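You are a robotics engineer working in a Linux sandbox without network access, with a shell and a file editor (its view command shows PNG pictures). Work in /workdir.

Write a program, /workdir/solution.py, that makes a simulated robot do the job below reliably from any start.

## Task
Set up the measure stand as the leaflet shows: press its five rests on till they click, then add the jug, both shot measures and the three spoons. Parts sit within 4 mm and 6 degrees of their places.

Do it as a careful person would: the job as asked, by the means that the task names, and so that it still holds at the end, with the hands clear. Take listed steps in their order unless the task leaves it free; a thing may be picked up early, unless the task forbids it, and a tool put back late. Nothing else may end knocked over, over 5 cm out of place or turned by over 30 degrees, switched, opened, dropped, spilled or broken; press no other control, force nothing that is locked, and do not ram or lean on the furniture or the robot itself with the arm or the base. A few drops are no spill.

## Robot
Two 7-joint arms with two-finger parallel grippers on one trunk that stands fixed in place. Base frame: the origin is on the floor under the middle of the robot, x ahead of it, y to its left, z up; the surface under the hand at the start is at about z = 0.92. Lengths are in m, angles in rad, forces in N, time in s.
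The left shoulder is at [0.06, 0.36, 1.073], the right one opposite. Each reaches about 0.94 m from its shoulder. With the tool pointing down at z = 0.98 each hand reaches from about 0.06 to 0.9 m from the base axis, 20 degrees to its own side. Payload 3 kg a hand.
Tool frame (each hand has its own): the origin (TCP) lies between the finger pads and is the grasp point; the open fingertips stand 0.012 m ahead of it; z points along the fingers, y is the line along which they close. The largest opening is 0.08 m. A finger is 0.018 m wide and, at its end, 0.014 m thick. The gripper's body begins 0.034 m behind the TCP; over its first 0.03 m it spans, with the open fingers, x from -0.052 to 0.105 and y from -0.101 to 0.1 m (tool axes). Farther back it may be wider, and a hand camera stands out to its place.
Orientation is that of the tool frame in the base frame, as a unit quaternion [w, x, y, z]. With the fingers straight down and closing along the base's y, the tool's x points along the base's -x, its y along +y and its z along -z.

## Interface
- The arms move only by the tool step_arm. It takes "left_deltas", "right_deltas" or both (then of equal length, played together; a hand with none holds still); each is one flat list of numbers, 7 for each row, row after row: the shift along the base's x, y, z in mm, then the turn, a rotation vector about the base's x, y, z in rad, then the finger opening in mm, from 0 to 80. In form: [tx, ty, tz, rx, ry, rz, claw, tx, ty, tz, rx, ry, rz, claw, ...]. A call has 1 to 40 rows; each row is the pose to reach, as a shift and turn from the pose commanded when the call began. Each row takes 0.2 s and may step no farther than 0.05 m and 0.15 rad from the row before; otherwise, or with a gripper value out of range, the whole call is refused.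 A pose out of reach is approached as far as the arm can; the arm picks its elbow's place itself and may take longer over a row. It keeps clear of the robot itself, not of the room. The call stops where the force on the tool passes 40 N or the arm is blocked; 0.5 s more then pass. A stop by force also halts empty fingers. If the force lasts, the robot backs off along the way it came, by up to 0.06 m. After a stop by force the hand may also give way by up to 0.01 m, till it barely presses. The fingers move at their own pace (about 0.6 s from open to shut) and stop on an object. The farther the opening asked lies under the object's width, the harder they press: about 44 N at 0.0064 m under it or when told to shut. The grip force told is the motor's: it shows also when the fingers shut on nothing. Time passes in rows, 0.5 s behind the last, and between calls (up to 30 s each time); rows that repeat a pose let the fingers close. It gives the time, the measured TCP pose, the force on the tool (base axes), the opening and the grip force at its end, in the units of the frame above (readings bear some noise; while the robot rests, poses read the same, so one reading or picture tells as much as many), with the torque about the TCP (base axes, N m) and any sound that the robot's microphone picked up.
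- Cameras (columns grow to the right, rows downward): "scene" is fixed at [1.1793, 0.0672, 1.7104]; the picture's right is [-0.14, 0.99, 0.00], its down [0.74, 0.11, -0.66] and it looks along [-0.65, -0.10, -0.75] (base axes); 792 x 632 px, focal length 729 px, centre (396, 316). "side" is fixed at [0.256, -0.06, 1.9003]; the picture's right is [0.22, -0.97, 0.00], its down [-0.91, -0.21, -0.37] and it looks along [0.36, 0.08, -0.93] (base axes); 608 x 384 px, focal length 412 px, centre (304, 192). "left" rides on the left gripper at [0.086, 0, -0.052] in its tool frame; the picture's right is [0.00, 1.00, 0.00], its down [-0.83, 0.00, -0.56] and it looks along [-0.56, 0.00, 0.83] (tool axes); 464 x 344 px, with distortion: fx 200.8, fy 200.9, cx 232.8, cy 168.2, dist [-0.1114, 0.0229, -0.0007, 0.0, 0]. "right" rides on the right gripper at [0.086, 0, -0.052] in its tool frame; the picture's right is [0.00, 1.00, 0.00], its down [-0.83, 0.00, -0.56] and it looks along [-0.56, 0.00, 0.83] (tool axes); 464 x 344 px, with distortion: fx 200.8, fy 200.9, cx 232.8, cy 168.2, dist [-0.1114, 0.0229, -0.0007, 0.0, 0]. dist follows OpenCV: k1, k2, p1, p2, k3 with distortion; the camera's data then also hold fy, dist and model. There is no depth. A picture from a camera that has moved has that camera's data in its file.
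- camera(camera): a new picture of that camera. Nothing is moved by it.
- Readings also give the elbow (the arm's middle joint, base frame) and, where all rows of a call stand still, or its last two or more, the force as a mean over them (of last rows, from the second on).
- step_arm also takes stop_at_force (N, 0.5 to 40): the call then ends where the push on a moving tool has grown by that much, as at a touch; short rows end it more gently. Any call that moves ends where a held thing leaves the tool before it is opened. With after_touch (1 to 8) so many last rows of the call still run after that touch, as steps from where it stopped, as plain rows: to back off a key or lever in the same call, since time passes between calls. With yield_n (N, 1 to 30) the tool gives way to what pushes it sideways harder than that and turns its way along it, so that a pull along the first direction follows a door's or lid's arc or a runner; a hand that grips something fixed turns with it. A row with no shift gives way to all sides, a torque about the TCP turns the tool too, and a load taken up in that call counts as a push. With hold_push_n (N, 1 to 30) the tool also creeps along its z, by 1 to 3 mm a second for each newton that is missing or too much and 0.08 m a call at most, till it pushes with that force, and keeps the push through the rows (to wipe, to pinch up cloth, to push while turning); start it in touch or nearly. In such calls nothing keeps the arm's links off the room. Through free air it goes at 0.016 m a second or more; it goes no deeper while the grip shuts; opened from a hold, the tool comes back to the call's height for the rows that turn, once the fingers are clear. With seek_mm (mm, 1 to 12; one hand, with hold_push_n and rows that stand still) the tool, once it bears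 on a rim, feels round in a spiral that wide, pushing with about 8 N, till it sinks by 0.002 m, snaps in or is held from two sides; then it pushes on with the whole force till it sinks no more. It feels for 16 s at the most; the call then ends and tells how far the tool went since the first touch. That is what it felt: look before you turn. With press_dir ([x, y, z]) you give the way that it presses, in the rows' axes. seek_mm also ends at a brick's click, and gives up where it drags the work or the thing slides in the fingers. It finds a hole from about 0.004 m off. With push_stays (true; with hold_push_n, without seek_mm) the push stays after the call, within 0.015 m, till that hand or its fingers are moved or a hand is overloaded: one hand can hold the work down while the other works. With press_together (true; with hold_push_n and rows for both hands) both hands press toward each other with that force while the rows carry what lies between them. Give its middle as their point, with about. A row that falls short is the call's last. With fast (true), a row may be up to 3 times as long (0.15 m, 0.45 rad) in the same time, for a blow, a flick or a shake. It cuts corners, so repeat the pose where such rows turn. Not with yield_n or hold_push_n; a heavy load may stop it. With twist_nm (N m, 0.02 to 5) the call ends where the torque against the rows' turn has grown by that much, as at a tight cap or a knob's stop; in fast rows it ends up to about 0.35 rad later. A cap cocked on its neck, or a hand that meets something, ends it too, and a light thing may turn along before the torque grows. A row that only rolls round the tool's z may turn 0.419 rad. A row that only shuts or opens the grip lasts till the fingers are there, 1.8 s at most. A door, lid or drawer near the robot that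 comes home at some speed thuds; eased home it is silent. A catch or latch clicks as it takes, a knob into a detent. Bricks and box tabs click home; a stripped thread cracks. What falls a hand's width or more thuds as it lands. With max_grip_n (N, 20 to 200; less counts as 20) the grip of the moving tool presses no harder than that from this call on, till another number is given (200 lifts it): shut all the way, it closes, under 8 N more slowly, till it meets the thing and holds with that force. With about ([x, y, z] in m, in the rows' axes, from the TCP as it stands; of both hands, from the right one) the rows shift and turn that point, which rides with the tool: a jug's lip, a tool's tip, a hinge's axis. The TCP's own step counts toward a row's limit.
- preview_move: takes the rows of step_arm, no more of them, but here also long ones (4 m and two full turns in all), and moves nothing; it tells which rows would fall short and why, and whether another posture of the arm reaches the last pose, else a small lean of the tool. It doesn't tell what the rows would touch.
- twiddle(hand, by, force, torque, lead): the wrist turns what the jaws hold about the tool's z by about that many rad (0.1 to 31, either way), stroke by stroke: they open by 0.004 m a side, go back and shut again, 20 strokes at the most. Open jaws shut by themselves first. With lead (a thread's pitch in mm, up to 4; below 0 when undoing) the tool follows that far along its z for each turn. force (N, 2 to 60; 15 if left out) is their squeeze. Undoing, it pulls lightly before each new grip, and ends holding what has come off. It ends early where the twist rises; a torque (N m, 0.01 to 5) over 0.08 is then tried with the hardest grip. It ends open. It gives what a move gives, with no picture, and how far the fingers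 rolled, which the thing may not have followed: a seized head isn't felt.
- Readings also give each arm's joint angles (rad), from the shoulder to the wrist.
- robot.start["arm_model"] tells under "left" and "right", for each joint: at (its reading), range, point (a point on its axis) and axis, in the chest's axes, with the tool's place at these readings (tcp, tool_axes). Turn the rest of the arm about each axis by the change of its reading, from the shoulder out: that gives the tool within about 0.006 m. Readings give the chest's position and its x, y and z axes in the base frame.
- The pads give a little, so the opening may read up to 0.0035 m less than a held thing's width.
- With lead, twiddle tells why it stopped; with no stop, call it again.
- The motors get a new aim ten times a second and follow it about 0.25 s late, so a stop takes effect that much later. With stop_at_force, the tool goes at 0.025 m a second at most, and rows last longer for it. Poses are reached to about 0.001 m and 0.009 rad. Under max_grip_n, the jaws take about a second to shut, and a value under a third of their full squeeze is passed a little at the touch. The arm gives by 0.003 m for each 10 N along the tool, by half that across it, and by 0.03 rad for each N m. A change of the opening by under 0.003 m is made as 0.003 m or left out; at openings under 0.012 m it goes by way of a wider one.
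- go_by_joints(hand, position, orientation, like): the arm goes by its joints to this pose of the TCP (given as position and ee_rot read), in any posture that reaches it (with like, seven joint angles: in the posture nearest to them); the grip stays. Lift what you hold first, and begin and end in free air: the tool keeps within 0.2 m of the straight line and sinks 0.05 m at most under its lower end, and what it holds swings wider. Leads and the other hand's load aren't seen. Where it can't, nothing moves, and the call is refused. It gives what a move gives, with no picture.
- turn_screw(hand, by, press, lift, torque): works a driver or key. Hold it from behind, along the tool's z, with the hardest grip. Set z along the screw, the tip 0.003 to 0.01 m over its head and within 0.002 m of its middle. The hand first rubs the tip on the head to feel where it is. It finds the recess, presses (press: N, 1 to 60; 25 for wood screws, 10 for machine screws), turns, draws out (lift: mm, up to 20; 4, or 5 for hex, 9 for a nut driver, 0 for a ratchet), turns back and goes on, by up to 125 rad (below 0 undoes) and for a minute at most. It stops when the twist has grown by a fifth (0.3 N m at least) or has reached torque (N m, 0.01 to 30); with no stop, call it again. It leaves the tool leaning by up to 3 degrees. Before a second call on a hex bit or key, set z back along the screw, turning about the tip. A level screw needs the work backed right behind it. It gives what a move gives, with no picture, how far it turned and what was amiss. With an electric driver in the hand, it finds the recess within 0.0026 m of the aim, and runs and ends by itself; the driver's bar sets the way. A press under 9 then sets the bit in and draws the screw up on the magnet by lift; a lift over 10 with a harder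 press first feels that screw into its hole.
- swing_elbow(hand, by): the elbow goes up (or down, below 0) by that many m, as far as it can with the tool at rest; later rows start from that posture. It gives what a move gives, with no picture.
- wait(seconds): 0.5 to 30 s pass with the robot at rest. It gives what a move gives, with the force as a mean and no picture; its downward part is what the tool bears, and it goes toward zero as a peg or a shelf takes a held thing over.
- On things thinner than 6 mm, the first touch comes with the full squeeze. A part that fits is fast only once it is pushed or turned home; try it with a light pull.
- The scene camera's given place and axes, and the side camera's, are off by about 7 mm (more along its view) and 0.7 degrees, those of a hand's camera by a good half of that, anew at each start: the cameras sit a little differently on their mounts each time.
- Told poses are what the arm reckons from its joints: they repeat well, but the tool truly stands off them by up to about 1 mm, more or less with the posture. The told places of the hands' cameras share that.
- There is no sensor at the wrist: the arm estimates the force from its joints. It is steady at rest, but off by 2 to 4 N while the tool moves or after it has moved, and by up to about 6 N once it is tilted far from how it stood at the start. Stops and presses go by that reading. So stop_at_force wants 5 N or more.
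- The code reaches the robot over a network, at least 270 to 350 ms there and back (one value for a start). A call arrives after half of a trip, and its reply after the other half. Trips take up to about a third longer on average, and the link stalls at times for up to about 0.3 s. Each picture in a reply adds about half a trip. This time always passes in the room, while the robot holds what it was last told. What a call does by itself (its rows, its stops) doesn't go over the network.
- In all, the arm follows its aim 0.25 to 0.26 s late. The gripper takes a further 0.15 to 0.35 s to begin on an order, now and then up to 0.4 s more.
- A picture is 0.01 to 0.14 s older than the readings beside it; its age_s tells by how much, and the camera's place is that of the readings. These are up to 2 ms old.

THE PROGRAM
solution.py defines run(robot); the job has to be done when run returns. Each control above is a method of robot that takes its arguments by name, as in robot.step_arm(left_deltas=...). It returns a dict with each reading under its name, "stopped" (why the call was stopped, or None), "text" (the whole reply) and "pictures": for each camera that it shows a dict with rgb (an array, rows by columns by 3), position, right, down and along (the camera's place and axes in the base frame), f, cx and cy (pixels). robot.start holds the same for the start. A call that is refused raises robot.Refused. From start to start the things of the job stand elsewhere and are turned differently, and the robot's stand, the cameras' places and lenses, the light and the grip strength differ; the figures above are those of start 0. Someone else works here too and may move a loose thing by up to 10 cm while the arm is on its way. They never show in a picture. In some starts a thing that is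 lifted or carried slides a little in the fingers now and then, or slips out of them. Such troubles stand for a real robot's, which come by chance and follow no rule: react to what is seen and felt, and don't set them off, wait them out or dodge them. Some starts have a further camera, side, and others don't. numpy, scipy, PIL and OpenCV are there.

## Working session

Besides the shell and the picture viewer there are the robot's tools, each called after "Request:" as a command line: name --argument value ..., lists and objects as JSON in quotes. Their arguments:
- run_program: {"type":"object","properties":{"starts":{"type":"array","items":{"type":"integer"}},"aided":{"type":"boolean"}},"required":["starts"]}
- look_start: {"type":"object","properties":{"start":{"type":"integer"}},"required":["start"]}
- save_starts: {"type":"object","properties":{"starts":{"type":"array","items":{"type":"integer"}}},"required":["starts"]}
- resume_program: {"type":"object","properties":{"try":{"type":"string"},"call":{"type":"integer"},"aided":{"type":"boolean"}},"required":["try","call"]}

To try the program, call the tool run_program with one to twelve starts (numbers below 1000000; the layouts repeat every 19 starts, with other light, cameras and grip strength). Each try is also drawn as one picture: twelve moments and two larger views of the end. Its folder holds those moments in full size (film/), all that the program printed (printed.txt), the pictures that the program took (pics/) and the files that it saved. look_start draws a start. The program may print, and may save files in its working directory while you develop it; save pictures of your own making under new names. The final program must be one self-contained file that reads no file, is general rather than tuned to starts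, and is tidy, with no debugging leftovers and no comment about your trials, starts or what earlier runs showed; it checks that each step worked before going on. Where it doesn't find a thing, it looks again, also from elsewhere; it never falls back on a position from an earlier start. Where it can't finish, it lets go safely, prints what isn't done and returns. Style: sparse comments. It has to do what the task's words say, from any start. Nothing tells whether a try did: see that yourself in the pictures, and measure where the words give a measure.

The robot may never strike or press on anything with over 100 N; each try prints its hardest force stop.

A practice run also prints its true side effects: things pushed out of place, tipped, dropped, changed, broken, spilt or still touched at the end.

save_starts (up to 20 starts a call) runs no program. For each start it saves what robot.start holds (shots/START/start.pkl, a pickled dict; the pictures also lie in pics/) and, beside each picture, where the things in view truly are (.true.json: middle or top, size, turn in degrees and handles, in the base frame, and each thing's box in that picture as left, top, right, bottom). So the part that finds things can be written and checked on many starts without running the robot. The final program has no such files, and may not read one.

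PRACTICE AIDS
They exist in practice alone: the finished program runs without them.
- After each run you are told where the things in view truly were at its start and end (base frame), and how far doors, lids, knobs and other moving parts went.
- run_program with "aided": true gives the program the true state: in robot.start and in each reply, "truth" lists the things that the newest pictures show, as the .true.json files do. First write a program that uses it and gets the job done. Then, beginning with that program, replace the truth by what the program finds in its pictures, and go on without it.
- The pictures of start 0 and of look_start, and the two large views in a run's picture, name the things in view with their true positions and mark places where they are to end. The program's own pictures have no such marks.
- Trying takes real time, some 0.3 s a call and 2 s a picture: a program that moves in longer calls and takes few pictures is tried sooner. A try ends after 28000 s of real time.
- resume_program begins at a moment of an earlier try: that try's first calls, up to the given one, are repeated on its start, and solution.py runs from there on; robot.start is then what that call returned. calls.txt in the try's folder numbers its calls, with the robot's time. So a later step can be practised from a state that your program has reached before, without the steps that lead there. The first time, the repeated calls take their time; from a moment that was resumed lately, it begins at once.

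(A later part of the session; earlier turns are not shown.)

```bash
cd /workdir && cat src/i_bench.py
```

```text
# ---------------------------------------------------------------- looking

CLOSE_SIGHTS = np.array([(0.04, 0.045, 0.075), (0.04, -0.045, 0.075), (-0.03, 0, 0.075)])
STAND_SIGHTS = [tool_pose((-0.07, 0, 0.15), yaw) for yaw in (-1.3, 0, 1.3)] + [
    tool_pose((-0.03, 0.07, 0.11), 0, -0.35), tool_pose((-0.03, -0.05, 0.12), 0, 0, -0.3)]


class Bench:
    """What is known of the counter, and the moves and looks that keep it up to date."""

    def __init__(self, robot):
        self.rig = Rig(robot)
        self.arms = list(self.rig.arms.values())
        self.parts = make_parts()
        self.anchor = self.stand = self.board = None
        self.stand_lost, self.moves = False, 0

    def known(self, *without):
        return [part for part in self.parts if part not in without and part.pose is not None]

    def furniture(self, stand=STAND_BULK, board=BOARD.bulk):
        placed = ((self.stand, stand), (self.board, board))
        return [apply(pose, solid) for pose, solids in placed if pose is not None for solid in solids]

    def solids(self, *without):
        return [solid for part in self.known(*without) for solid in part.solids()]

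    def ground(self):
        return Space(self.anchor, self.furniture(STAND_BULK[:1], BOARD.solids))

    def space(self, *without):
        return Space(self.anchor, self.furniture() + self.solids(*without))

    def headroom(self):
        """The space for looking round: a part that has gone missing may stand anywhere."""
        tops = [part.shape.corners[:, 2].max() / MM for part in self.parts if part.last_pose is not None or part.searches]
        ghosts = [apply(self.anchor, box((-900, 900), (-900, 900), (STAND_TOP + top,))) for top in tops]
        return Space(self.anchor, self.furniture() + self.solids() + ghosts)

    def travel(self, arm, goal, space, opening=0.08, load=None):
        way = space.route(arm, arm.pose, goal, load)
        stopped = distance(arm.pose, way[0])[0] > 2 * MM and arm.move(way[0], speed=0.025)["stopped"]
        if not stopped:
            arm.opening = opening
            stopped = arm.move(*way[1:], way[-1], goal)["stopped"]
        gone, turned = distance(arm.pose, goal)
        if stopped or gone > 0.01 or turned > 0.1:
            raise Trouble(stopped or f"the {arm.hand} arm fell short")

    def park(self, arm):
        if distance(arm.pose, arm.parking)[0] < 0.03:
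            return
        if self.anchor is None:
            arm.move(arm.parking)
        else:
            self.travel(arm, arm.parking, self.headroom())

    def get_ready(self, arm, limit=1.4):
        """Parks the other arm; unwinds this one if its upper arm has rolled over."""
        self.park(next(other for other in self.arms if other is not arm))
        if abs(arm.reading("joint angles")[2]) > limit:
            self.park(arm)
            arm.unwind()

    def views_from(self, arm, poses):
        self.get_ready(arm)
        space, views = self.headroom(), []
        for pose in poses:
            try:
                self.travel(arm, space.above(pose), space)
            except Trouble as trouble:
                print(f"On the way to a viewpoint: {trouble}")
            views.append(self.rig.look(arm.hand))
        return views

    def vantage(self, arm, point, sights, lean=0.0):
        """Tool poses at these offsets from a point, leant as far as the arm's reach asks; or None."""
        space, bearing = self.headroom(), np.arctan2(*(point - arm.shoulder)[1::-1])
        for yaw, pitch in ((0, lean), (0, 0), (bearing, -0.2), (bearing, -0.4), (bearing, -0.6), (bearing, 0.3)):
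            poses = [space.above(shift(point) @ turn(Z * yaw) @ turn(Y * pitch) @ shift(sight) @ DOWN) for sight in sights]
            if arm.reaches(np.array(poses)).all():
                return poses
        return None

    def close_views(self, arm, point, scale):
        poses = self.vantage(arm, point, CLOSE_SIGHTS * scale + np.array([-0.086, 0, 0.052]) * (scale - 1))
        return self.views_from(arm, poses) if poses else []

    def unhidden(self, views, part):
        """The views less what taller parts in front of this one cover."""
        top = apply(part.pose, part.shape.corners)[:, 2].max()
        taller = [solid for solid in self.solids(part) if solid[:, 2].max() > top + 0.012]

        def nearer(eye):
            return [s for s in taller if np.linalg.norm(s.mean(0) - eye) < np.linalg.norm(part.middle() - eye)]

        views = [view.without(nearer(view.pose[:3, 3])) for view in views]
        return self.unexplained(views, part) if part.fell else views

    def unexplained(self, views, part):
        """The views less the edges of the stand, the board and the other parts."""
        outlines = [(STAND, self.stand), (BOARD, self.board), *((other.shape, other.pose) for other in self.known(part))]
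        outlines = [(shape, pose) for shape, pose in outlines if pose is not None]
        return [view.without([], outlines, None if part.shape.colour == "brass" else "brass") for view in views]

    def nearest_arm(self, point):
        return min(self.arms, key=lambda arm: np.linalg.norm(point - arm.shoulder + Y * 0.05))

    def stand_views(self, arm):
        poses = [self.stand @ shift(Y * 0.03 * arm.side) @ sight for sight in STAND_SIGHTS]
        for pose in poses:
            while arm.stretch(pose) > 0.93:
                pose[:2, 3] += 0.01 * unit(arm.shoulder - pose[:3, 3])[:2]
        return self.views_from(arm, poses)

    def find_stand(self, arm, calibrate=False):
        self.get_ready(arm)
        for x, y in ((0.55, 0.08 * arm.side), (0.55, -0.1 * arm.side), (0.45, 0), (0.6, 0.2 * arm.side)):
            overview, settled = tool_pose([x, y, 1.18], 0, 0.1), self.anchor is not None
            if settled:
                views = self.views_from(arm, [overview])
            else:
                arm.move(overview)
                views = [self.rig.look(arm.hand)]
            rough = find_slab(STAND, "walnut", views)
            if rough is None:
                continue
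            self.move_stand(rough)
            self.anchor = self.anchor if settled else rough
            views += self.stand_views(arm)
            score, stand = fit_stand([view.without(self.solids()) for view in views], calibrate)
            if score > (0.6 if calibrate else 0.4):
                self.move_stand(stand)
                self.anchor, self.stand_lost = self.anchor if settled else stand, False
                return
            if calibrate:
                self.rig.mounts[arm.hand] = np.eye(4)
            self.anchor = self.anchor if settled else None
        raise Trouble("the stand is not to be seen")

    def move_stand(self, stand):
        for part in self.parts:
            if part.done:
                part.pose = stand @ inv(self.stand) @ part.pose
        self.stand = stand

    def follow_stand(self, views):
        """Refits the stand, which slides easily; tells whether it is still there."""
        views = [view.without(self.solids()) for view in views]
        stand = fit(STAND, self.stand, views, spread((0.15, 0.15, 0.7), (2, 2, 0.7)), (7, 5, 3, 2, 1.5, 1.5), "dark")
        self.stand_lost = agreement(STAND, stand, views) < 0.35
        if not self.stand_lost:
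            self.move_stand(stand)
        return not self.stand_lost

    def follow_board(self, views):
        """Refits the parts board, which slides at a touch."""
        if self.board is not None:
            views, board = [view.without(self.solids()) for view in views], self.board.copy()
            board[2, 3] = self.stand[2, 3]
            slides = np.outer(np.arange(-0.021, 0.022, 0.003), board[:3, 0])
            board = sweep(BOARD_FACE, [board @ turn(Z * yaw * DEG) for yaw in range(-6, 7, 2)], views, slides)[0][1]
            board = fit(BOARD_FACE, board, views, spread((0.01, 0.01, 1.5), (3, 3, 0.01)), (6, 4, 3, 2), "beech")
            if agreement(BOARD_FACE, board, views) > 0.35:
                self.board = board

    def survey(self, spots):
        """Views of these spots from high up."""
        views = []
        for arm in sorted(self.arms, key=lambda arm: -distance(arm.pose, arm.parking)[0]):
            poses = [self.vantage(arm, spot, [(0.02, 0, 0.19)], 0.15) for spot in spots if self.nearest_arm(spot) is arm]
            poses, tour = [pose[0] for pose in poses if pose], [arm.pose]
            while poses:
                tour.append(poses.pop(int(np.argmin([distance(tour[-1], pose)[0] for pose in poses]))))
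            if tour[1:]:
                views += self.views_from(arm, tour[1:])
        return views

    def overlaps(self, part, pose):
        """Whether a part at this pose would lie in something else."""
        return np.mean(self.space(part).room(apply(pose, part.skin)[:, None], 0) < -4 * MM) > 0.35

    def search(self, views, sure):
        """Gives missing parts the poses that fit the views best; those under sure get a close look."""
        ground, sightings = self.ground(), {}
        missing = [part for part in self.parts if part.pose is None and views]
        for part in missing:
            if part.name not in sightings:
                sightings[part.name] = part.sightings(self.unexplained(views, part) if part.fell else views, ground)
        ranked = [(score + part.distinctness, score, part, pose) for part in missing for score, pose in sightings[part.name]]
        for _, score, part, pose in sorted(ranked, key=first, reverse=True):
            if part.pose is None and score > 0.25 and not self.overlaps(part, pose):
                if score < sure:
                    self.consider(part, pose)
                else:
                    part.pose = pose

    def spots(self, rows, start=-0.29):
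        return [apply(self.anchor, [x, y, 0]) for x in rows for y in np.arange(start, 0.64, 0.14)]

    def take_stock(self):
        views = self.survey(self.spots((-0.19, 0.03)))
        self.board = find_slab(BOARD, "beech", views)
        self.search(views, 0.45)

    def rummage(self, part, spot):
        """Looks for a fallen part any way up, also on top of other things."""
        views = self.unexplained(self.close_views(self.nearest_arm(spot), spot + Z * 0.02, 1.3), part)
        if views:
            guess = shift(spot - part.middle(part.last_pose)) @ part.last_pose
            score, pose = part.tumbled(guess, views, self.space(), 0.05)
            if score > 0.3:
                self.consider(part, pose, anywhere=True)

    def find_missing(self, part):
        """Looks round where the part was last, then over the whole counter."""
        if part.last_pose is not None:
            spot = np.array([*part.middle(part.last_pose)[:2], TABLE])
            part.fell |= self.on_stand(spot) or part.searches > 0
            spot[:2] += np.random.uniform(-0.03, 0.03, 2) * min(part.searches, 1)
            self.search(self.survey(list(spot + circle(65, 0, n=4))), 1)
            if part.pose is None and part.fell:
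                self.rummage(part, spot)
        if part.pose is None and (part.misses or not part.hunches):
            views = self.survey(self.spots((-0.33, -0.17, 0), np.random.uniform(-0.5, -0.36)))
            if self.follow_stand(views):
                self.search(views, 1)
        if part.pose is None and part.hunches:
            part.pose = max(part.hunches, key=first)[1]
        elif part.pose is None:
            part.searches, part.misses = part.searches + 1, []
        part.hunches = []

    def lose(self, part):
        part.last_pose, part.pose, part.seen_by, part.done = part.pose, None, [], False

    def on_stand(self, point):
        return bool(np.abs(apply(inv(self.stand), point)[:2] / (0.1, 0.2)).max() < 1)

    def scrutinize(self, part, arm):
        """Looks at a part from close by: (agreement, pose, views)."""
        scale = np.clip(part.shape.radius / 0.045, 1, 1.6) if part.shape.radius > 0.06 else 1.1
        views = self.close_views(arm, part.middle(), scale)
        if not views:
            return 0, part.pose, views
        if self.on_stand(part.middle()):
            self.follow_stand(views)
        ground = self.ground()
        score, pose = part.locate(self.unhidden(views, part), ground, self.space(part))
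        possible = part.clicks or ground.open[cell(part.middle(pose))]
        return score * possible - part.doubt(pose), pose, views

    def accept(self, part, pose, arm, views):
        part.pose, part.seen_by, part.checked = pose, [*part.seen_by, arm], self.moves
        part.last_pose, part.searches, part.hunches = None, 0, []
        if part.clicks:
            self.follow_board(views)

    def examine(self, part, arm):
        """Finds a part's exact pose; it counts as missing if it is not there."""
        score, pose, views = self.scrutinize(part, arm)
        if score < part.least:
            return self.lose(part)
        self.accept(part, pose, arm, views)
        self.follow_neighbours(part, views)

    def consider(self, part, pose, anywhere=False):
        """Checks a sighting of a missing part. For one that fell, a middling match is only kept in mind."""
        part.pose, arm = pose, self.nearest_arm(part.middle(pose))
        score, pose, views = self.scrutinize(part, arm)
        part.pose = None
        if score >= part.least and (anywhere or not self.overlaps(part, pose)):
            if part.fell and score < part.least + 0.2:
                part.hunches.append((score, pose))
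            else:
                self.accept(part, pose, arm, views)

    def follow_neighbours(self, part, views):
        for other in self.known(part):
            if other.done and other.clicks:
                continue
            showing = [view for view in self.unhidden(views, other) if other.shows_in(view, 0.7)]
            if len(showing) > 1 and other.done:
                self.recheck(other, showing, 0.2, 2.2)
            elif len(showing) > 1:
                score, pose = other.refine(other.pose, showing)
                if score > other.least and not other.seen_by:
                    other.pose = pose
                elif score < 0.15:
                    self.lose(other)

    def recheck(self, part, views, least, allowance):
        """Takes a placed part up again if it no longer seems to be in its place."""
        if part.checked < self.moves:
            score, pose = part.refine(part.pose, views)
            if score < least or not part.in_place(pose, self.stand, allowance):
                part.done, part.seen_by = False, []
```

```bash
cd /workdir && cat src/j_job.py
```

```text
# ---------------------------------------------------------------- handling

class Job(Bench):
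    def planner(self, part, *without, avoid=()):
        """The arm that has just looked at the part is preferred."""
        arms = [(arm, 1.5 * (part.seen_by[-1:] not in ([], [arm]))) for arm in self.arms]
        return Planner(self.space(part, *without), self.stand, self.board, arms, avoid)

    def make_room(self, part, step):
        """Transfers that clear away something which keeps the part from this kind of step."""
        others = [other for other in self.known(part) if not (other.done and other.clicks) and other.asides < 2]
        if not step(self.planner(part, *others), part, part.pose):
            return []
        for other in sorted(others, key=lambda other: -np.linalg.norm(other.middle() - part.middle())):
            rest = [one for one in others if one is not other]
            if rest and step(self.planner(part, *rest), part, part.pose):
                others = rest
        return cheapest(plan for other in others
                        for plan in self.planner(other, avoid=[part.middle(), other.middle()]).moves(other, other.pose))

    def choose(self, part):
        """The next step for a part, or for a neighbour that is in its way."""
        for step in (Planner.advances, Planner.moves, Planner.shoves, Planner.stirs):
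            planner = self.planner(part, avoid=[part.middle()] * (step is Planner.moves))
            for plan in step(planner, part, part.pose) or self.make_room(part, step):
                return plan
        part.seen_by = []
        part.misses.append(part.middle())
        for arm in self.arms:
            arm.shunned.clear()
        raise Trouble("there is no room to take hold of it")

    def check_reach(self, plan):
        part, arm = plan.part, plan.arm
        grasp = part.pose @ plan.hold
        space = self.space()
        way = space.route(arm, arm.pose, space.above(grasp @ shift(plan.lead), 0.035))
        legs = [[*way[:-1:4], way[-1], grasp]]
        if plan.goal is not None:
            space, load, seat = self.space(part), part.load(plan.hold, plan.width), plan.goal @ plan.hold
            way = space.route(arm, grasp, space.above(seat, 0.012, load), load)
            legs.append([*legs[0], *way[:-1:4], way[-1], seat])
        for leg in legs:
            if not arm.can_follow(leg):
                if abs(arm.reading("joint angles")[2]) < 0.7:
                    arm.shunned += [leg[-1]] * 3
                self.get_ready(arm, 0.7)
                raise Trouble(f"the {arm.hand} arm cannot go that way")

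    def approach(self, plan):
        """Brings the open fingers down round the part, if it is still where it was seen."""
        part, arm = plan.part, plan.arm
        grasp, space = part.pose @ plan.hold, self.space()
        near = shift(Z * 0.008) @ grasp @ shift(plan.lead)
        hover = space.above(near, max(0.027 - np.linalg.norm(plan.lead), 0))
        part.seen_by, part.done = [], False
        self.travel(arm, hover, space, plan.opening)
        if part.seems_gone(*self.unhidden([self.rig.look(arm.hand)], part)):
            arm.shunned.append(grasp)
            part.misses.append(part.middle())
            raise Trouble("it is not where it was")
        self.moves += 1
        arm.settle(hover)
        if arm.touch(near, 8) < 3 * MM:
            arm.settle(near)
            if arm.touch(grasp, 8) < 2.5 * MM:
                return arm.settle(grasp)
            arm.move(near, speed=0.02)
        arm.shunned.append(grasp)
        arm.move(hover, speed=0.02)
        raise Trouble("the fingers met something on the way down")

    def withdraw(self, plan, opening):
        arm = plan.arm
        arm.set_fingers(opening)
        out = arm.pose @ shift(plan.lead)
        arm.move(out, self.space().above(out, 0.02), speed=0.015)

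    def tamp(self, part):
        """Pushes down on a rest that sits on its peg but may not be fast."""
        part.tamped = True
        for plan in self.planner(part).tamps(part, part.pose)[:1]:
            self.get_ready(plan.arm)
            self.approach(plan)
            plan.arm.touch(shift(-Z * 0.012) @ plan.arm.pose, 7)
            plan.arm.push(30)
            plan.arm.relax()
            self.withdraw(plan, plan.opening)

    def shove(self, plan):
        part, arm = plan.part, plan.arm
        way = unit(part.middle(plan.outcome) - part.middle())
        self.approach(plan)
        arm.touch(shift(way * 0.024) @ arm.pose, 8)
        part.pose = plan.outcome
        arm.move(shift(-way * 0.002) @ arm.pose)
        self.withdraw(plan, plan.opening)

    def transfer(self, plan):
        part, arm = plan.part, plan.arm
        self.approach(plan)
        if part.face_down(part.pose) and plan.width > 0.02:
            # Only the very foot of a dome gives a hold.
            arm.touch(shift(-Z * 4 * MM) @ arm.pose, 6)
            plan.hold = inv(part.pose) @ arm.pose
        arm.set_fingers(0)
        if arm.empty or not plan.width - 4 * MM < arm.gap < max(plan.width + 4 * MM, plan.opening - 9 * MM):
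            arm.shunned.append(arm.pose)
            part.misses.append(part.middle())
            self.withdraw(plan, plan.opening)
            raise Trouble("the fingers missed it")
        arm.loaded, part.tamped, part.misses = True, False, []
        try:
            self.deliver(plan)
        except Trouble:
            part.fell = True
            self.put_aside(plan)
            raise
        finally:
            self.withdraw(plan, max(plan.opening * (not part.done), arm.gap + 0.009))

    def carry(self, plan):
        """Brings the held part over its goal."""
        part, arm = plan.part, plan.arm
        space, load = self.space(part), part.load(plan.hold, plan.width)
        self.travel(arm, space.above(plan.goal @ plan.hold, 0.012, load), space, 0, load)

    def check_hold(self, plan):
        """Makes sure that the part sits in the fingers as it was taken; gives the view."""
        part, view = plan.part, self.rig.look(plan.arm.hand)
        part.pose = view.tool @ inv(plan.hold)
        pose = part.slid(view) if part.slides < 3 else None
        if pose is not None:
            plan.hold = inv(pose) @ view.tool
            part.slides += 1
            raise Trouble("it slid in the fingers")
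        return view

    def deliver(self, plan):
        part, arm = plan.part, plan.arm
        self.carry(plan)
        view = self.check_hold(plan)
        if plan.final:
            place = inv(self.stand) @ plan.goal
            if not self.follow_stand([view]):
                raise Trouble("the stand is not where it was")
            plan.goal = plan.outcome = self.stand @ place
        seat = plan.goal @ plan.hold
        over = at_height(seat, arm.pose[2, 3])
        arm.move(over)
        arm.settle(over)
        if plan.final and part.clicks:
            self.press(plan, seat)
            part.done = True
        elif self.set_down(arm, seat) > (8 if part.name in RINGS else 5.5) * MM and plan.final:
            self.check_hold(plan)
            self.ease_in(plan, seat)
        part.pose = plan.outcome
        part.fell &= not plan.final

    def ease_in(self, plan, seat):
        """Finds the way in for a part that has come down on the edge of its ring or notch."""
        arm = plan.arm
        if plan.part.name in RINGS:
            arm.push(8, seek_mm=4)
            return arm.relax()
        clear = arm.pose[2, 3] + 0.004
        for aside in (-2, 2, -3.5, 3.5, 0):
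            beside = shift(self.stand[:3, 0] * aside * MM) @ seat
            arm.move(at_height(arm.pose, clear), at_height(beside, clear))
            arm.settle(at_height(beside, clear))
            if self.set_down(arm, beside) < 5 * MM:
                return

    def press(self, plan, seat):
        """Feels for the peg where the rest does not slide onto it, then pushes till it clicks."""
        arm, rig = plan.arm, self.rig
        rig.clicked = False
        for _ in range(2):
            short = arm.touch(seat, 7)
            if short > 4 * MM and not rig.clicked:
                self.check_hold(plan)
                if short > 0.013:
                    plan.hold = inv(plan.goal) @ shift(Z * (short - 0.004)) @ seat
                    raise Trouble("it touched down too soon")
                arm.push(12)
            if arm.pose[2, 3] > seat[2, 3] + 4 * MM and not rig.clicked:
                arm.push(30, seek_mm=4)
            if not rig.clicked:
                arm.push(30)
            arm.relax()
            if not rig.clicked:
                arm.move(*[shift(-Z * 0.018) @ arm.pose] * 3, arm.pose, speed=0.002, stop_at_force=33)
                arm.relax()
            if rig.clicked:
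                return
            over = at_height(seat, arm.pose[2, 3] + 0.014)
            arm.move(at_height(arm.pose, over[2, 3]), over)
            arm.settle(over)
        raise Trouble("it did not click")

    @staticmethod
    def set_down(arm, seat):
        return arm.touch(shift(-Z * 1.5 * MM) @ seat, 6)

    def put_aside(self, plan):
        """Sets a part that cannot go on down on the table; one that has fallen is lost."""
        part, arm = plan.part, plan.arm
        part.pose = arm.pose @ inv(plan.hold)
        if not arm.loaded:
            return self.lose(part)
        try:
            for aside in self.planner(part).moves(part, part.pose, [plan])[:1]:
                self.carry(aside)
                self.set_down(arm, aside.goal @ plan.hold)
                part.pose = aside.outcome
                return
        except Trouble as trouble:
            print(f"While putting the {part.name} aside: {trouble}")
        part.pose = arm.pose @ inv(plan.hold)
        lowering = shift(Z * (TABLE - apply(part.pose, part.skin)[:, 2].min()))
        self.lose(part)
        if arm.loaded:
            self.set_down(arm, lowering @ arm.pose)

    def advance(self, part):
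        """Does the next thing that the part needs."""
        unsought = [other for other in self.parts if other.pose is None and not other.searches]
        if self.stand_lost:
            self.find_stand(self.nearest_arm(self.stand[:3, 3]))
        elif unsought or part.pose is None:
            self.find_missing([*unsought, part][0])
        elif not part.seen_by:
            plans = not self.on_stand(part.middle()) and self.planner(part).advances(part, part.pose)
            self.examine(part, plans[0].arm if plans else self.nearest_arm(part.middle()))
        elif part.clicks and not part.tamped and part.in_place(part.pose, self.stand, 2.5):
            self.tamp(part)
        elif part.in_place(part.pose, self.stand, 1.4 if part.clicks else 1):
            part.done = True
        else:
            plan = self.choose(part)
            if plan.arm not in plan.part.seen_by:
                return self.examine(plan.part, plan.arm)
            self.get_ready(plan.arm)
            self.check_reach(plan)
            if plan.goal is None:
                return self.shove(plan)
            self.transfer(plan)
            plan.part.asides += plan.part is not part
            if plan.final and not part.done:
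                self.examine(part, plan.arm)

    def mind_pops(self):
        """A pop means that a rest near the hand has come loose."""
        for spot, part in itertools.product(self.rig.pops, self.parts):
            if part.clicks and part.done and np.linalg.norm(part.middle() - spot) < 0.09:
                part.done, part.tamped, part.seen_by = False, False, []
        self.rig.pops.clear()

    def inspect(self):
        arm = self.nearest_arm(self.stand[:3, 3])
        views = self.stand_views(arm)
        if not self.follow_stand(views):
            self.find_stand(arm)
            views = self.stand_views(arm)
        for part in self.parts:
            if not part.clicks:
                self.recheck(part, nearest_views(self.unhidden(views, part), part.middle(), 4), 0.35, 1.1)

    def work(self):
        for arm in self.arms:
            self.find_stand(arm, calibrate=True)
        self.take_stock()
        inspected = None
        while True:
            part = next((part for part in self.parts if not part.done), None)
            if part is None and inspected == self.moves:
                return
            if part is None:
                inspected = self.moves
                self.inspect()
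                continue
            part.steps += 1
            if part.searches > 3 or part.steps > 60:
                raise Trouble(f"the {part.name} " + ("is not to be found" if part.pose is None else "will not go in its place"))
            try:
                self.advance(part)
            except Trouble as trouble:
                print(f"The {part.name}: {trouble}")
            self.mind_pops()
            if part.done:
                for arm in self.arms:
                    arm.shunned.clear()
                for other in self.parts:
                    other.asides = 0


def run(robot):
    job = Job(robot)
    try:
        job.work()
    except Trouble as trouble:
        print(f"Stopped: {trouble}")
    for arm in job.arms:
        try:
            job.park(arm)
        except Trouble as trouble:
            print(f"While clearing the {arm.hand} hand: {trouble}")
    left = [part.name for part in job.parts if not part.done]
    print("Not done: " + ", ".join(left) if left else "The stand is set up.")
```

```bash
cd /workdir && cat src/e_arm.py src/f_space.py
```

```text
# ---------------------------------------------------------------- arms

def tool_pose(position, yaw=0.0, pitch=0.0, roll=0.0):
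    """Fingers down; a positive pitch swings them toward the camera's side."""
    return shift(position) @ turn(Z * yaw) @ turn(X * roll) @ turn(Y * pitch) @ DOWN


class Arm:
    def __init__(self, rig, hand):
        self.rig, self.hand = rig, hand
        self.side = 1 if hand == "left" else -1
        self.opening, self.loaded, self.shunned = 0.08, False, []
        self.parking = tool_pose([0.35, 0.55 * self.side, 1.22])
        start = rig.robot.start
        self.shoulder = start["chest position"] + start["arm_model"][hand]["point"][0] @ np.array(start["chest axes"])

    def reading(self, name):
        return np.array(self.rig.reply[f"{self.hand}_{name}"], float)

    @property
    def pose(self):
        pose = shift(self.reading("position"))
        pose[:3, :3] = Rotation.from_quat(np.roll(self.reading("ee_rot"), -1)).as_matrix()
        return pose

    @property
    def gap(self):
        return float(self.reading("finger_gap"))

    @property
    def empty(self):
        return self.gap < 0.7 * MM or "left the tool" in str(self.rig.reply.get("stopped"))

    def wrist(self, poses):
        """Where the forearm ends at these tool poses."""
        along = poses[..., :3, 2]
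        flange = poses[..., :3, 3] - 0.207 * along
        back = self.shoulder - flange
        return flange + 0.088 * unit(back - (back * along).sum(-1, keepdims=True) * along)

    def stretch(self, poses):
        """How far the arm is stretched at these tool poses: 0 is folded, 1 is straight."""
        return (np.linalg.norm(self.wrist(poses) - self.shoulder, axis=-1) - 0.22) / (0.719 - 0.22)

    def reaches(self, poses):
        return np.abs(self.stretch(poses) - 0.53) < 0.45

    def elbow_room(self, poses):
        """How far the wrist is from the other arm's shoulder."""
        ends = (self.wrist(poses), poses[..., :3, 3] - 0.207 * poses[..., :3, 2])
        return np.min([np.linalg.norm(end[..., :2] - self.shoulder[:2] * [1, -1], axis=-1) for end in ends], 0)

    def twist(self, poses):
        """How far the wrist is wound from the middle of its range."""
        reach = poses[..., :3, 3] - self.shoulder
        return wrap(yaw_of(poses @ DOWN) - np.arctan2(reach[..., 1], reach[..., 0]) + self.side * np.pi / 4)

    def wind(self, pose):
        """The pose's yaw, counted within the wrist's range, and its lean."""
        reach = pose[:3, 3] - self.shoulder
        yaw = np.arctan2(reach[1], reach[0]) - self.side * np.pi / 4 + self.twist(pose)
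        return yaw, Rotation.from_matrix((turn(-Z * yaw) @ pose @ DOWN)[:3, :3]).as_rotvec()

    def between(self, a, b, speed=0.045, spin=0.14):
        """Poses from a to b that never wind the wrist past its ends."""
        (yaw_a, lean_a), (yaw_b, lean_b) = self.wind(a), self.wind(b)
        if abs(wrap(yaw_b - yaw_a)) < 0.3:
            yaw_b = yaw_a + wrap(yaw_b - yaw_a)
        n = int(max(distance(a, b)[0] / speed, (abs(yaw_b - yaw_a) + np.linalg.norm(lean_b - lean_a)) / spin)) + 1
        return [shift(a[:3, 3] + k * (b - a)[:3, 3]) @ turn(Z * (yaw_a + k * (yaw_b - yaw_a)))
                @ turn(lean_a + k * (lean_b - lean_a)) @ DOWN for k in np.arange(1, n + 1) / n]

    def path(self, waypoints, speed=0.045, spin=0.14):
        path = [self.pose]
        for waypoint in waypoints:
            path += self.between(path[-1], waypoint, speed, spin)
        return path[1:]

    def rows(self, poses):
        here, rows, last = self.pose, [], np.zeros(3)
        for pose in poses:
            step = offset(here, pose)
            last = min((step[:3] + k * 2 * np.pi * unit(step[:3]) for k in (0, 1, -1)),
                       key=lambda vector: np.linalg.norm(vector - last))
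            rows += [*(step[3:] / MM), *last, self.opening / MM]
        return {f"{self.hand}_deltas": [float(x) for x in rows]}

    def send(self, poses, **options):
        for i in range(0, len(poses), 20):
            rows = self.rows(self.between(self.pose, poses[i], 0.048, 0.145)[:-1] + poses[i:i + 20])
            reply = self.rig.call("step_arm", **rows, **options)
            if self.loaded and self.empty:
                self.loaded = False
                raise Trouble("it slipped out of the fingers")
            if reply["stopped"]:
                break
        return reply

    def move(self, *waypoints, speed=0.045, **options):
        return self.send(self.path(waypoints, speed), **options)

    def can_follow(self, waypoints):
        try:
            reply = self.rig.robot.preview_move(**self.rows(self.path(waypoints, 0.2, 0.6)))
        except self.rig.robot.Refused:
            return False
        return "would fall short" not in reply["text"]

    def touch(self, target, force):
        """Goes gently toward a pose; gives how far short of it something stopped the tool."""
        self.move(target, speed=0.005, stop_at_force=force)
        return distance(self.pose, target)[0]

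    def push(self, force, **options):
        return self.send([self.pose] * 10, hold_push_n=force, press_dir=[0, 0, -1], **options)

    def relax(self):
        """Takes back what the aim lies beyond a thing that the tool presses down on."""
        load = self.reading("force")[2]
        if load > 6:
            self.send([shift(Z * 0.55 * MM * (load - 3)) @ self.pose] * 2)

    def unwind(self):
        self.rig.call("go_by_joints", hand=self.hand, position=self.pose[:3, 3].tolist(), orientation=[0, 0, 1, 0],
                      like=[-0.5, -0.6, 0, 2.3, 0, 1.3, -0.5])

    def settle(self, target):
        """Takes out what the arm lags behind its aim."""
        for _ in range(3):
            gone, turned = distance(self.pose, target)
            if gone < 0.45 * MM and turned < 0.006 or gone > 0.01:
                return
            self.send([target])

    def set_fingers(self, opening):
        self.opening, self.loaded = float(np.clip(opening, 0, 0.08)), False
        self.send([self.pose] * 2)


class Rig:
    """The robot, with its latest reply."""

    def __init__(self, robot):
        self.robot, self.reply = robot, robot.start
        self.arms = {hand: Arm(self, hand) for hand in HANDS}
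        self.mounts = {hand: np.eye(4) for hand in HANDS}
        self.clicked, self.pops = False, []

    def call(self, name, **arguments):
        try:
            self.reply = getattr(self.robot, name)(**arguments)
        except self.robot.Refused as refusal:
            raise Trouble(f"{name} was refused: {refusal}")
        heard = str(self.reply.get("heard"))
        self.clicked |= "snap" in heard or "click" in heard
        if "pop" in heard:
            self.pops += [arm.pose[:3, 3] for arm in self.arms.values()]
        return self.reply

    def look(self, hand):
        arm = self.arms[hand]
        picture = self.robot.camera(camera=hand)["pictures"][hand]
        return View(picture, hand, arm.pose, arm.gap, self.mounts)


# ---------------------------------------------------------------- free space

LEAFLET = [box((x, 215), (-212, 212), (max((x - 78) / 0.51, 30),)) for x in range(79, 215, 2)]
# The bar's other things, in the stand's frame: bottles, shaker and ice behind, tools and a glass to the right,
# fruit and a press to the left. The ends of the counter are out of bounds.
FAR = 1200
SURROUNDINGS = [*(circle(41, 300, 224, y) for y in (273, 393, 503)), box((224, 500), (-FAR, FAR), (300,)),
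                box((170, 224), (590, FAR), (300,)), box((148, 224), (-FAR, -212), (200,)),
                box((60, 224), (-FAR, -440), (150,)), box((-60, 150), (-FAR, -203), (16,)),
                box((-152, 0), (-FAR, -323), (24,)), box((-100, 100), (-FAR, -580), (135,)),
                box((-700, 0), (-FAR, -650), (80,)), box((-250, 200), (610, FAR), (80,)),
                box((-700, 0), (700, FAR), (80,)), box((-700, 224), (860, FAR), (400,))]
FRONT_EDGE = -0.45


def skin(solid, spacing):
    """Points all over a convex solid."""
    points = []
    for a, b, c in solid[ConvexHull(solid, qhull_options="QJ").simplices]:
        n = int(np.linalg.norm([b - a, c - b, a - c], axis=1).max() / spacing) + 1
        i, j = np.triu_indices(n + 1)
        points.append(a + (np.outer(i, b - a) + np.outer(j - i, c - a)) / n)
    points = np.vstack([solid, *points])
    thinned = np.unique(np.round(points / spacing).astype(int), axis=0, return_index=True)[1]
    return np.vstack([solid, points[thinned]])


CAMERA = apply(shift(0.086, 0, -0.052) @ turn(-Y * 34 * DEG), box((-13, 13), (-13, 13), (0, -26)))
BODY = np.vstack([skin(solid, 0.011) for solid in (
    box((-32, 32), (-102, 102), (-35, -100)), box((-52, -32), (-18, 18), (-45.5, -100)),
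    CAMERA, box((32, 108), (-13, 13), (-75, -125)))]
    + [skin(lathe([(45, -100), (62, -150), (75, -270)], n=16), 0.025)])
FINGER = np.vstack([skin(solid, 0.004) for solid in finger_solids(0)[:3]])


def finger_points(gap):
    finger = FINGER + Y * gap / 2
    return np.vstack([finger, finger * [1, -1, 1]])


FINGER_SWEEP = np.vstack([finger_points(gap) for gap in (0, 0.04, 0.08)])


def cell(points):
    """The rows and columns of the table's grid that lie under these points."""
    return tuple(np.clip(((points[..., k] - AREA[0, k]) / CELL + 0.5).astype(np.int32), 0, GRID[k] - 1) for k in (0, 1))


def height_map(solids):
    heights = np.zeros(GRID, np.float32)
    for solid in sorted(solids, key=lambda s: s[:, 2].max()):
        hull = cv2.convexHull(((solid[:, :2] - AREA[0]) / CELL)[:, ::-1].astype(np.float32))
        cv2.fillConvexPoly(heights, np.round(hull * 8).astype(np.int32), float(solid[:, 2].max() - TABLE), shift=3)
    return heights


class Space:
    """A height map of what stands on the table; it is open where none of the bar's other things is."""

    def __init__(self, anchor, solids):
        foreign = height_map(apply(anchor, solid) for solid in LEAFLET + SURROUNDINGS)
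        self.open, self.heights = foreign == 0, np.maximum(foreign, height_map(solids))
        self.grown = {0: self.heights}

    def height(self, spot):
        return self.heights[cell(spot)]

    def levels(self, spot, radius, highest):
        """The heights over the table at which something near this spot may rest."""
        reach = int(radius / CELL)
        i, j = np.clip((spot[:2] - AREA[0]) / CELL, reach, np.array(GRID) - reach - 1).astype(int)
        near = np.minimum(self.heights[i - reach:i + reach + 1, j - reach:j + reach + 1], highest)
        return np.arange(near.min(), near.max() + 0.002, 0.004)

    def room(self, points, margin):
        """How far the lowest of these points is over what lies within the margin (in cells) of it."""
        if margin not in self.grown:
            reach = np.arange(-margin, margin + 1)
            disc = np.hypot(*np.meshgrid(reach, reach)) <= margin + 0.3
            self.grown[margin] = cv2.dilate(self.heights, disc.astype(np.uint8))
        return (points[..., 2] - TABLE - self.grown[margin][cell(points)]).min(-1)

    def room_at(self, poses, points, margin):
        poses = np.asarray(poses, np.float32)
        return self.room(points.astype(np.float32) @ poses[..., :3, :3].swapaxes(-1, -2) + poses[..., None, :3, 3], margin)

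    def safe_height(self, poses, load=None):
        """The least heights of the TCP at which the hand, open or with its load, passes freely."""
        poses = np.asarray(poses)
        points, spare = (FINGER_SWEEP, 0.01) if load is None else (load, 0.02)
        return poses[..., 2, 3] - np.minimum(self.room_at(poses, BODY, 7) - 0.016, self.room_at(poses, points, 5) - spare)

    def above(self, pose, rise=0.0, load=None):
        """The first free pose straight over this one."""
        return at_height(shift(Z * rise) @ pose, self.safe_height(pose, load))

    def route(self, arm, start, goal, load=None):
        """Poses that lead up, across and down, no higher than need be."""
        ways = []
        for corner in (goal, shift((start - goal)[:3, 3]) @ goal, shift((goal - start)[:3, 3]) @ start):
            way = [start, *arm.between(start, corner, 0.03), *arm.between(corner, goal, 0.03)]
            heights = maximum_filter1d(self.safe_height(way, load), 3)
            if load is None and distance(start, goal)[0] > 0.12:
                heights = np.maximum(heights, TABLE + 0.135)
            heights = np.minimum(np.maximum.accumulate(heights), np.maximum.accumulate(heights[::-1])[::-1])
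            way = [at_height(pose, height) for pose, height in zip(way, heights)]
            ways.append((heights.max() + 0.015 * bool(ways) + (not arm.reaches(np.array(way)).all()), way))
        return min(ways, key=first)[1]


def at_height(pose, height):
    return shift(0, 0, max(height - pose[2, 3], 0)) @ pose
```

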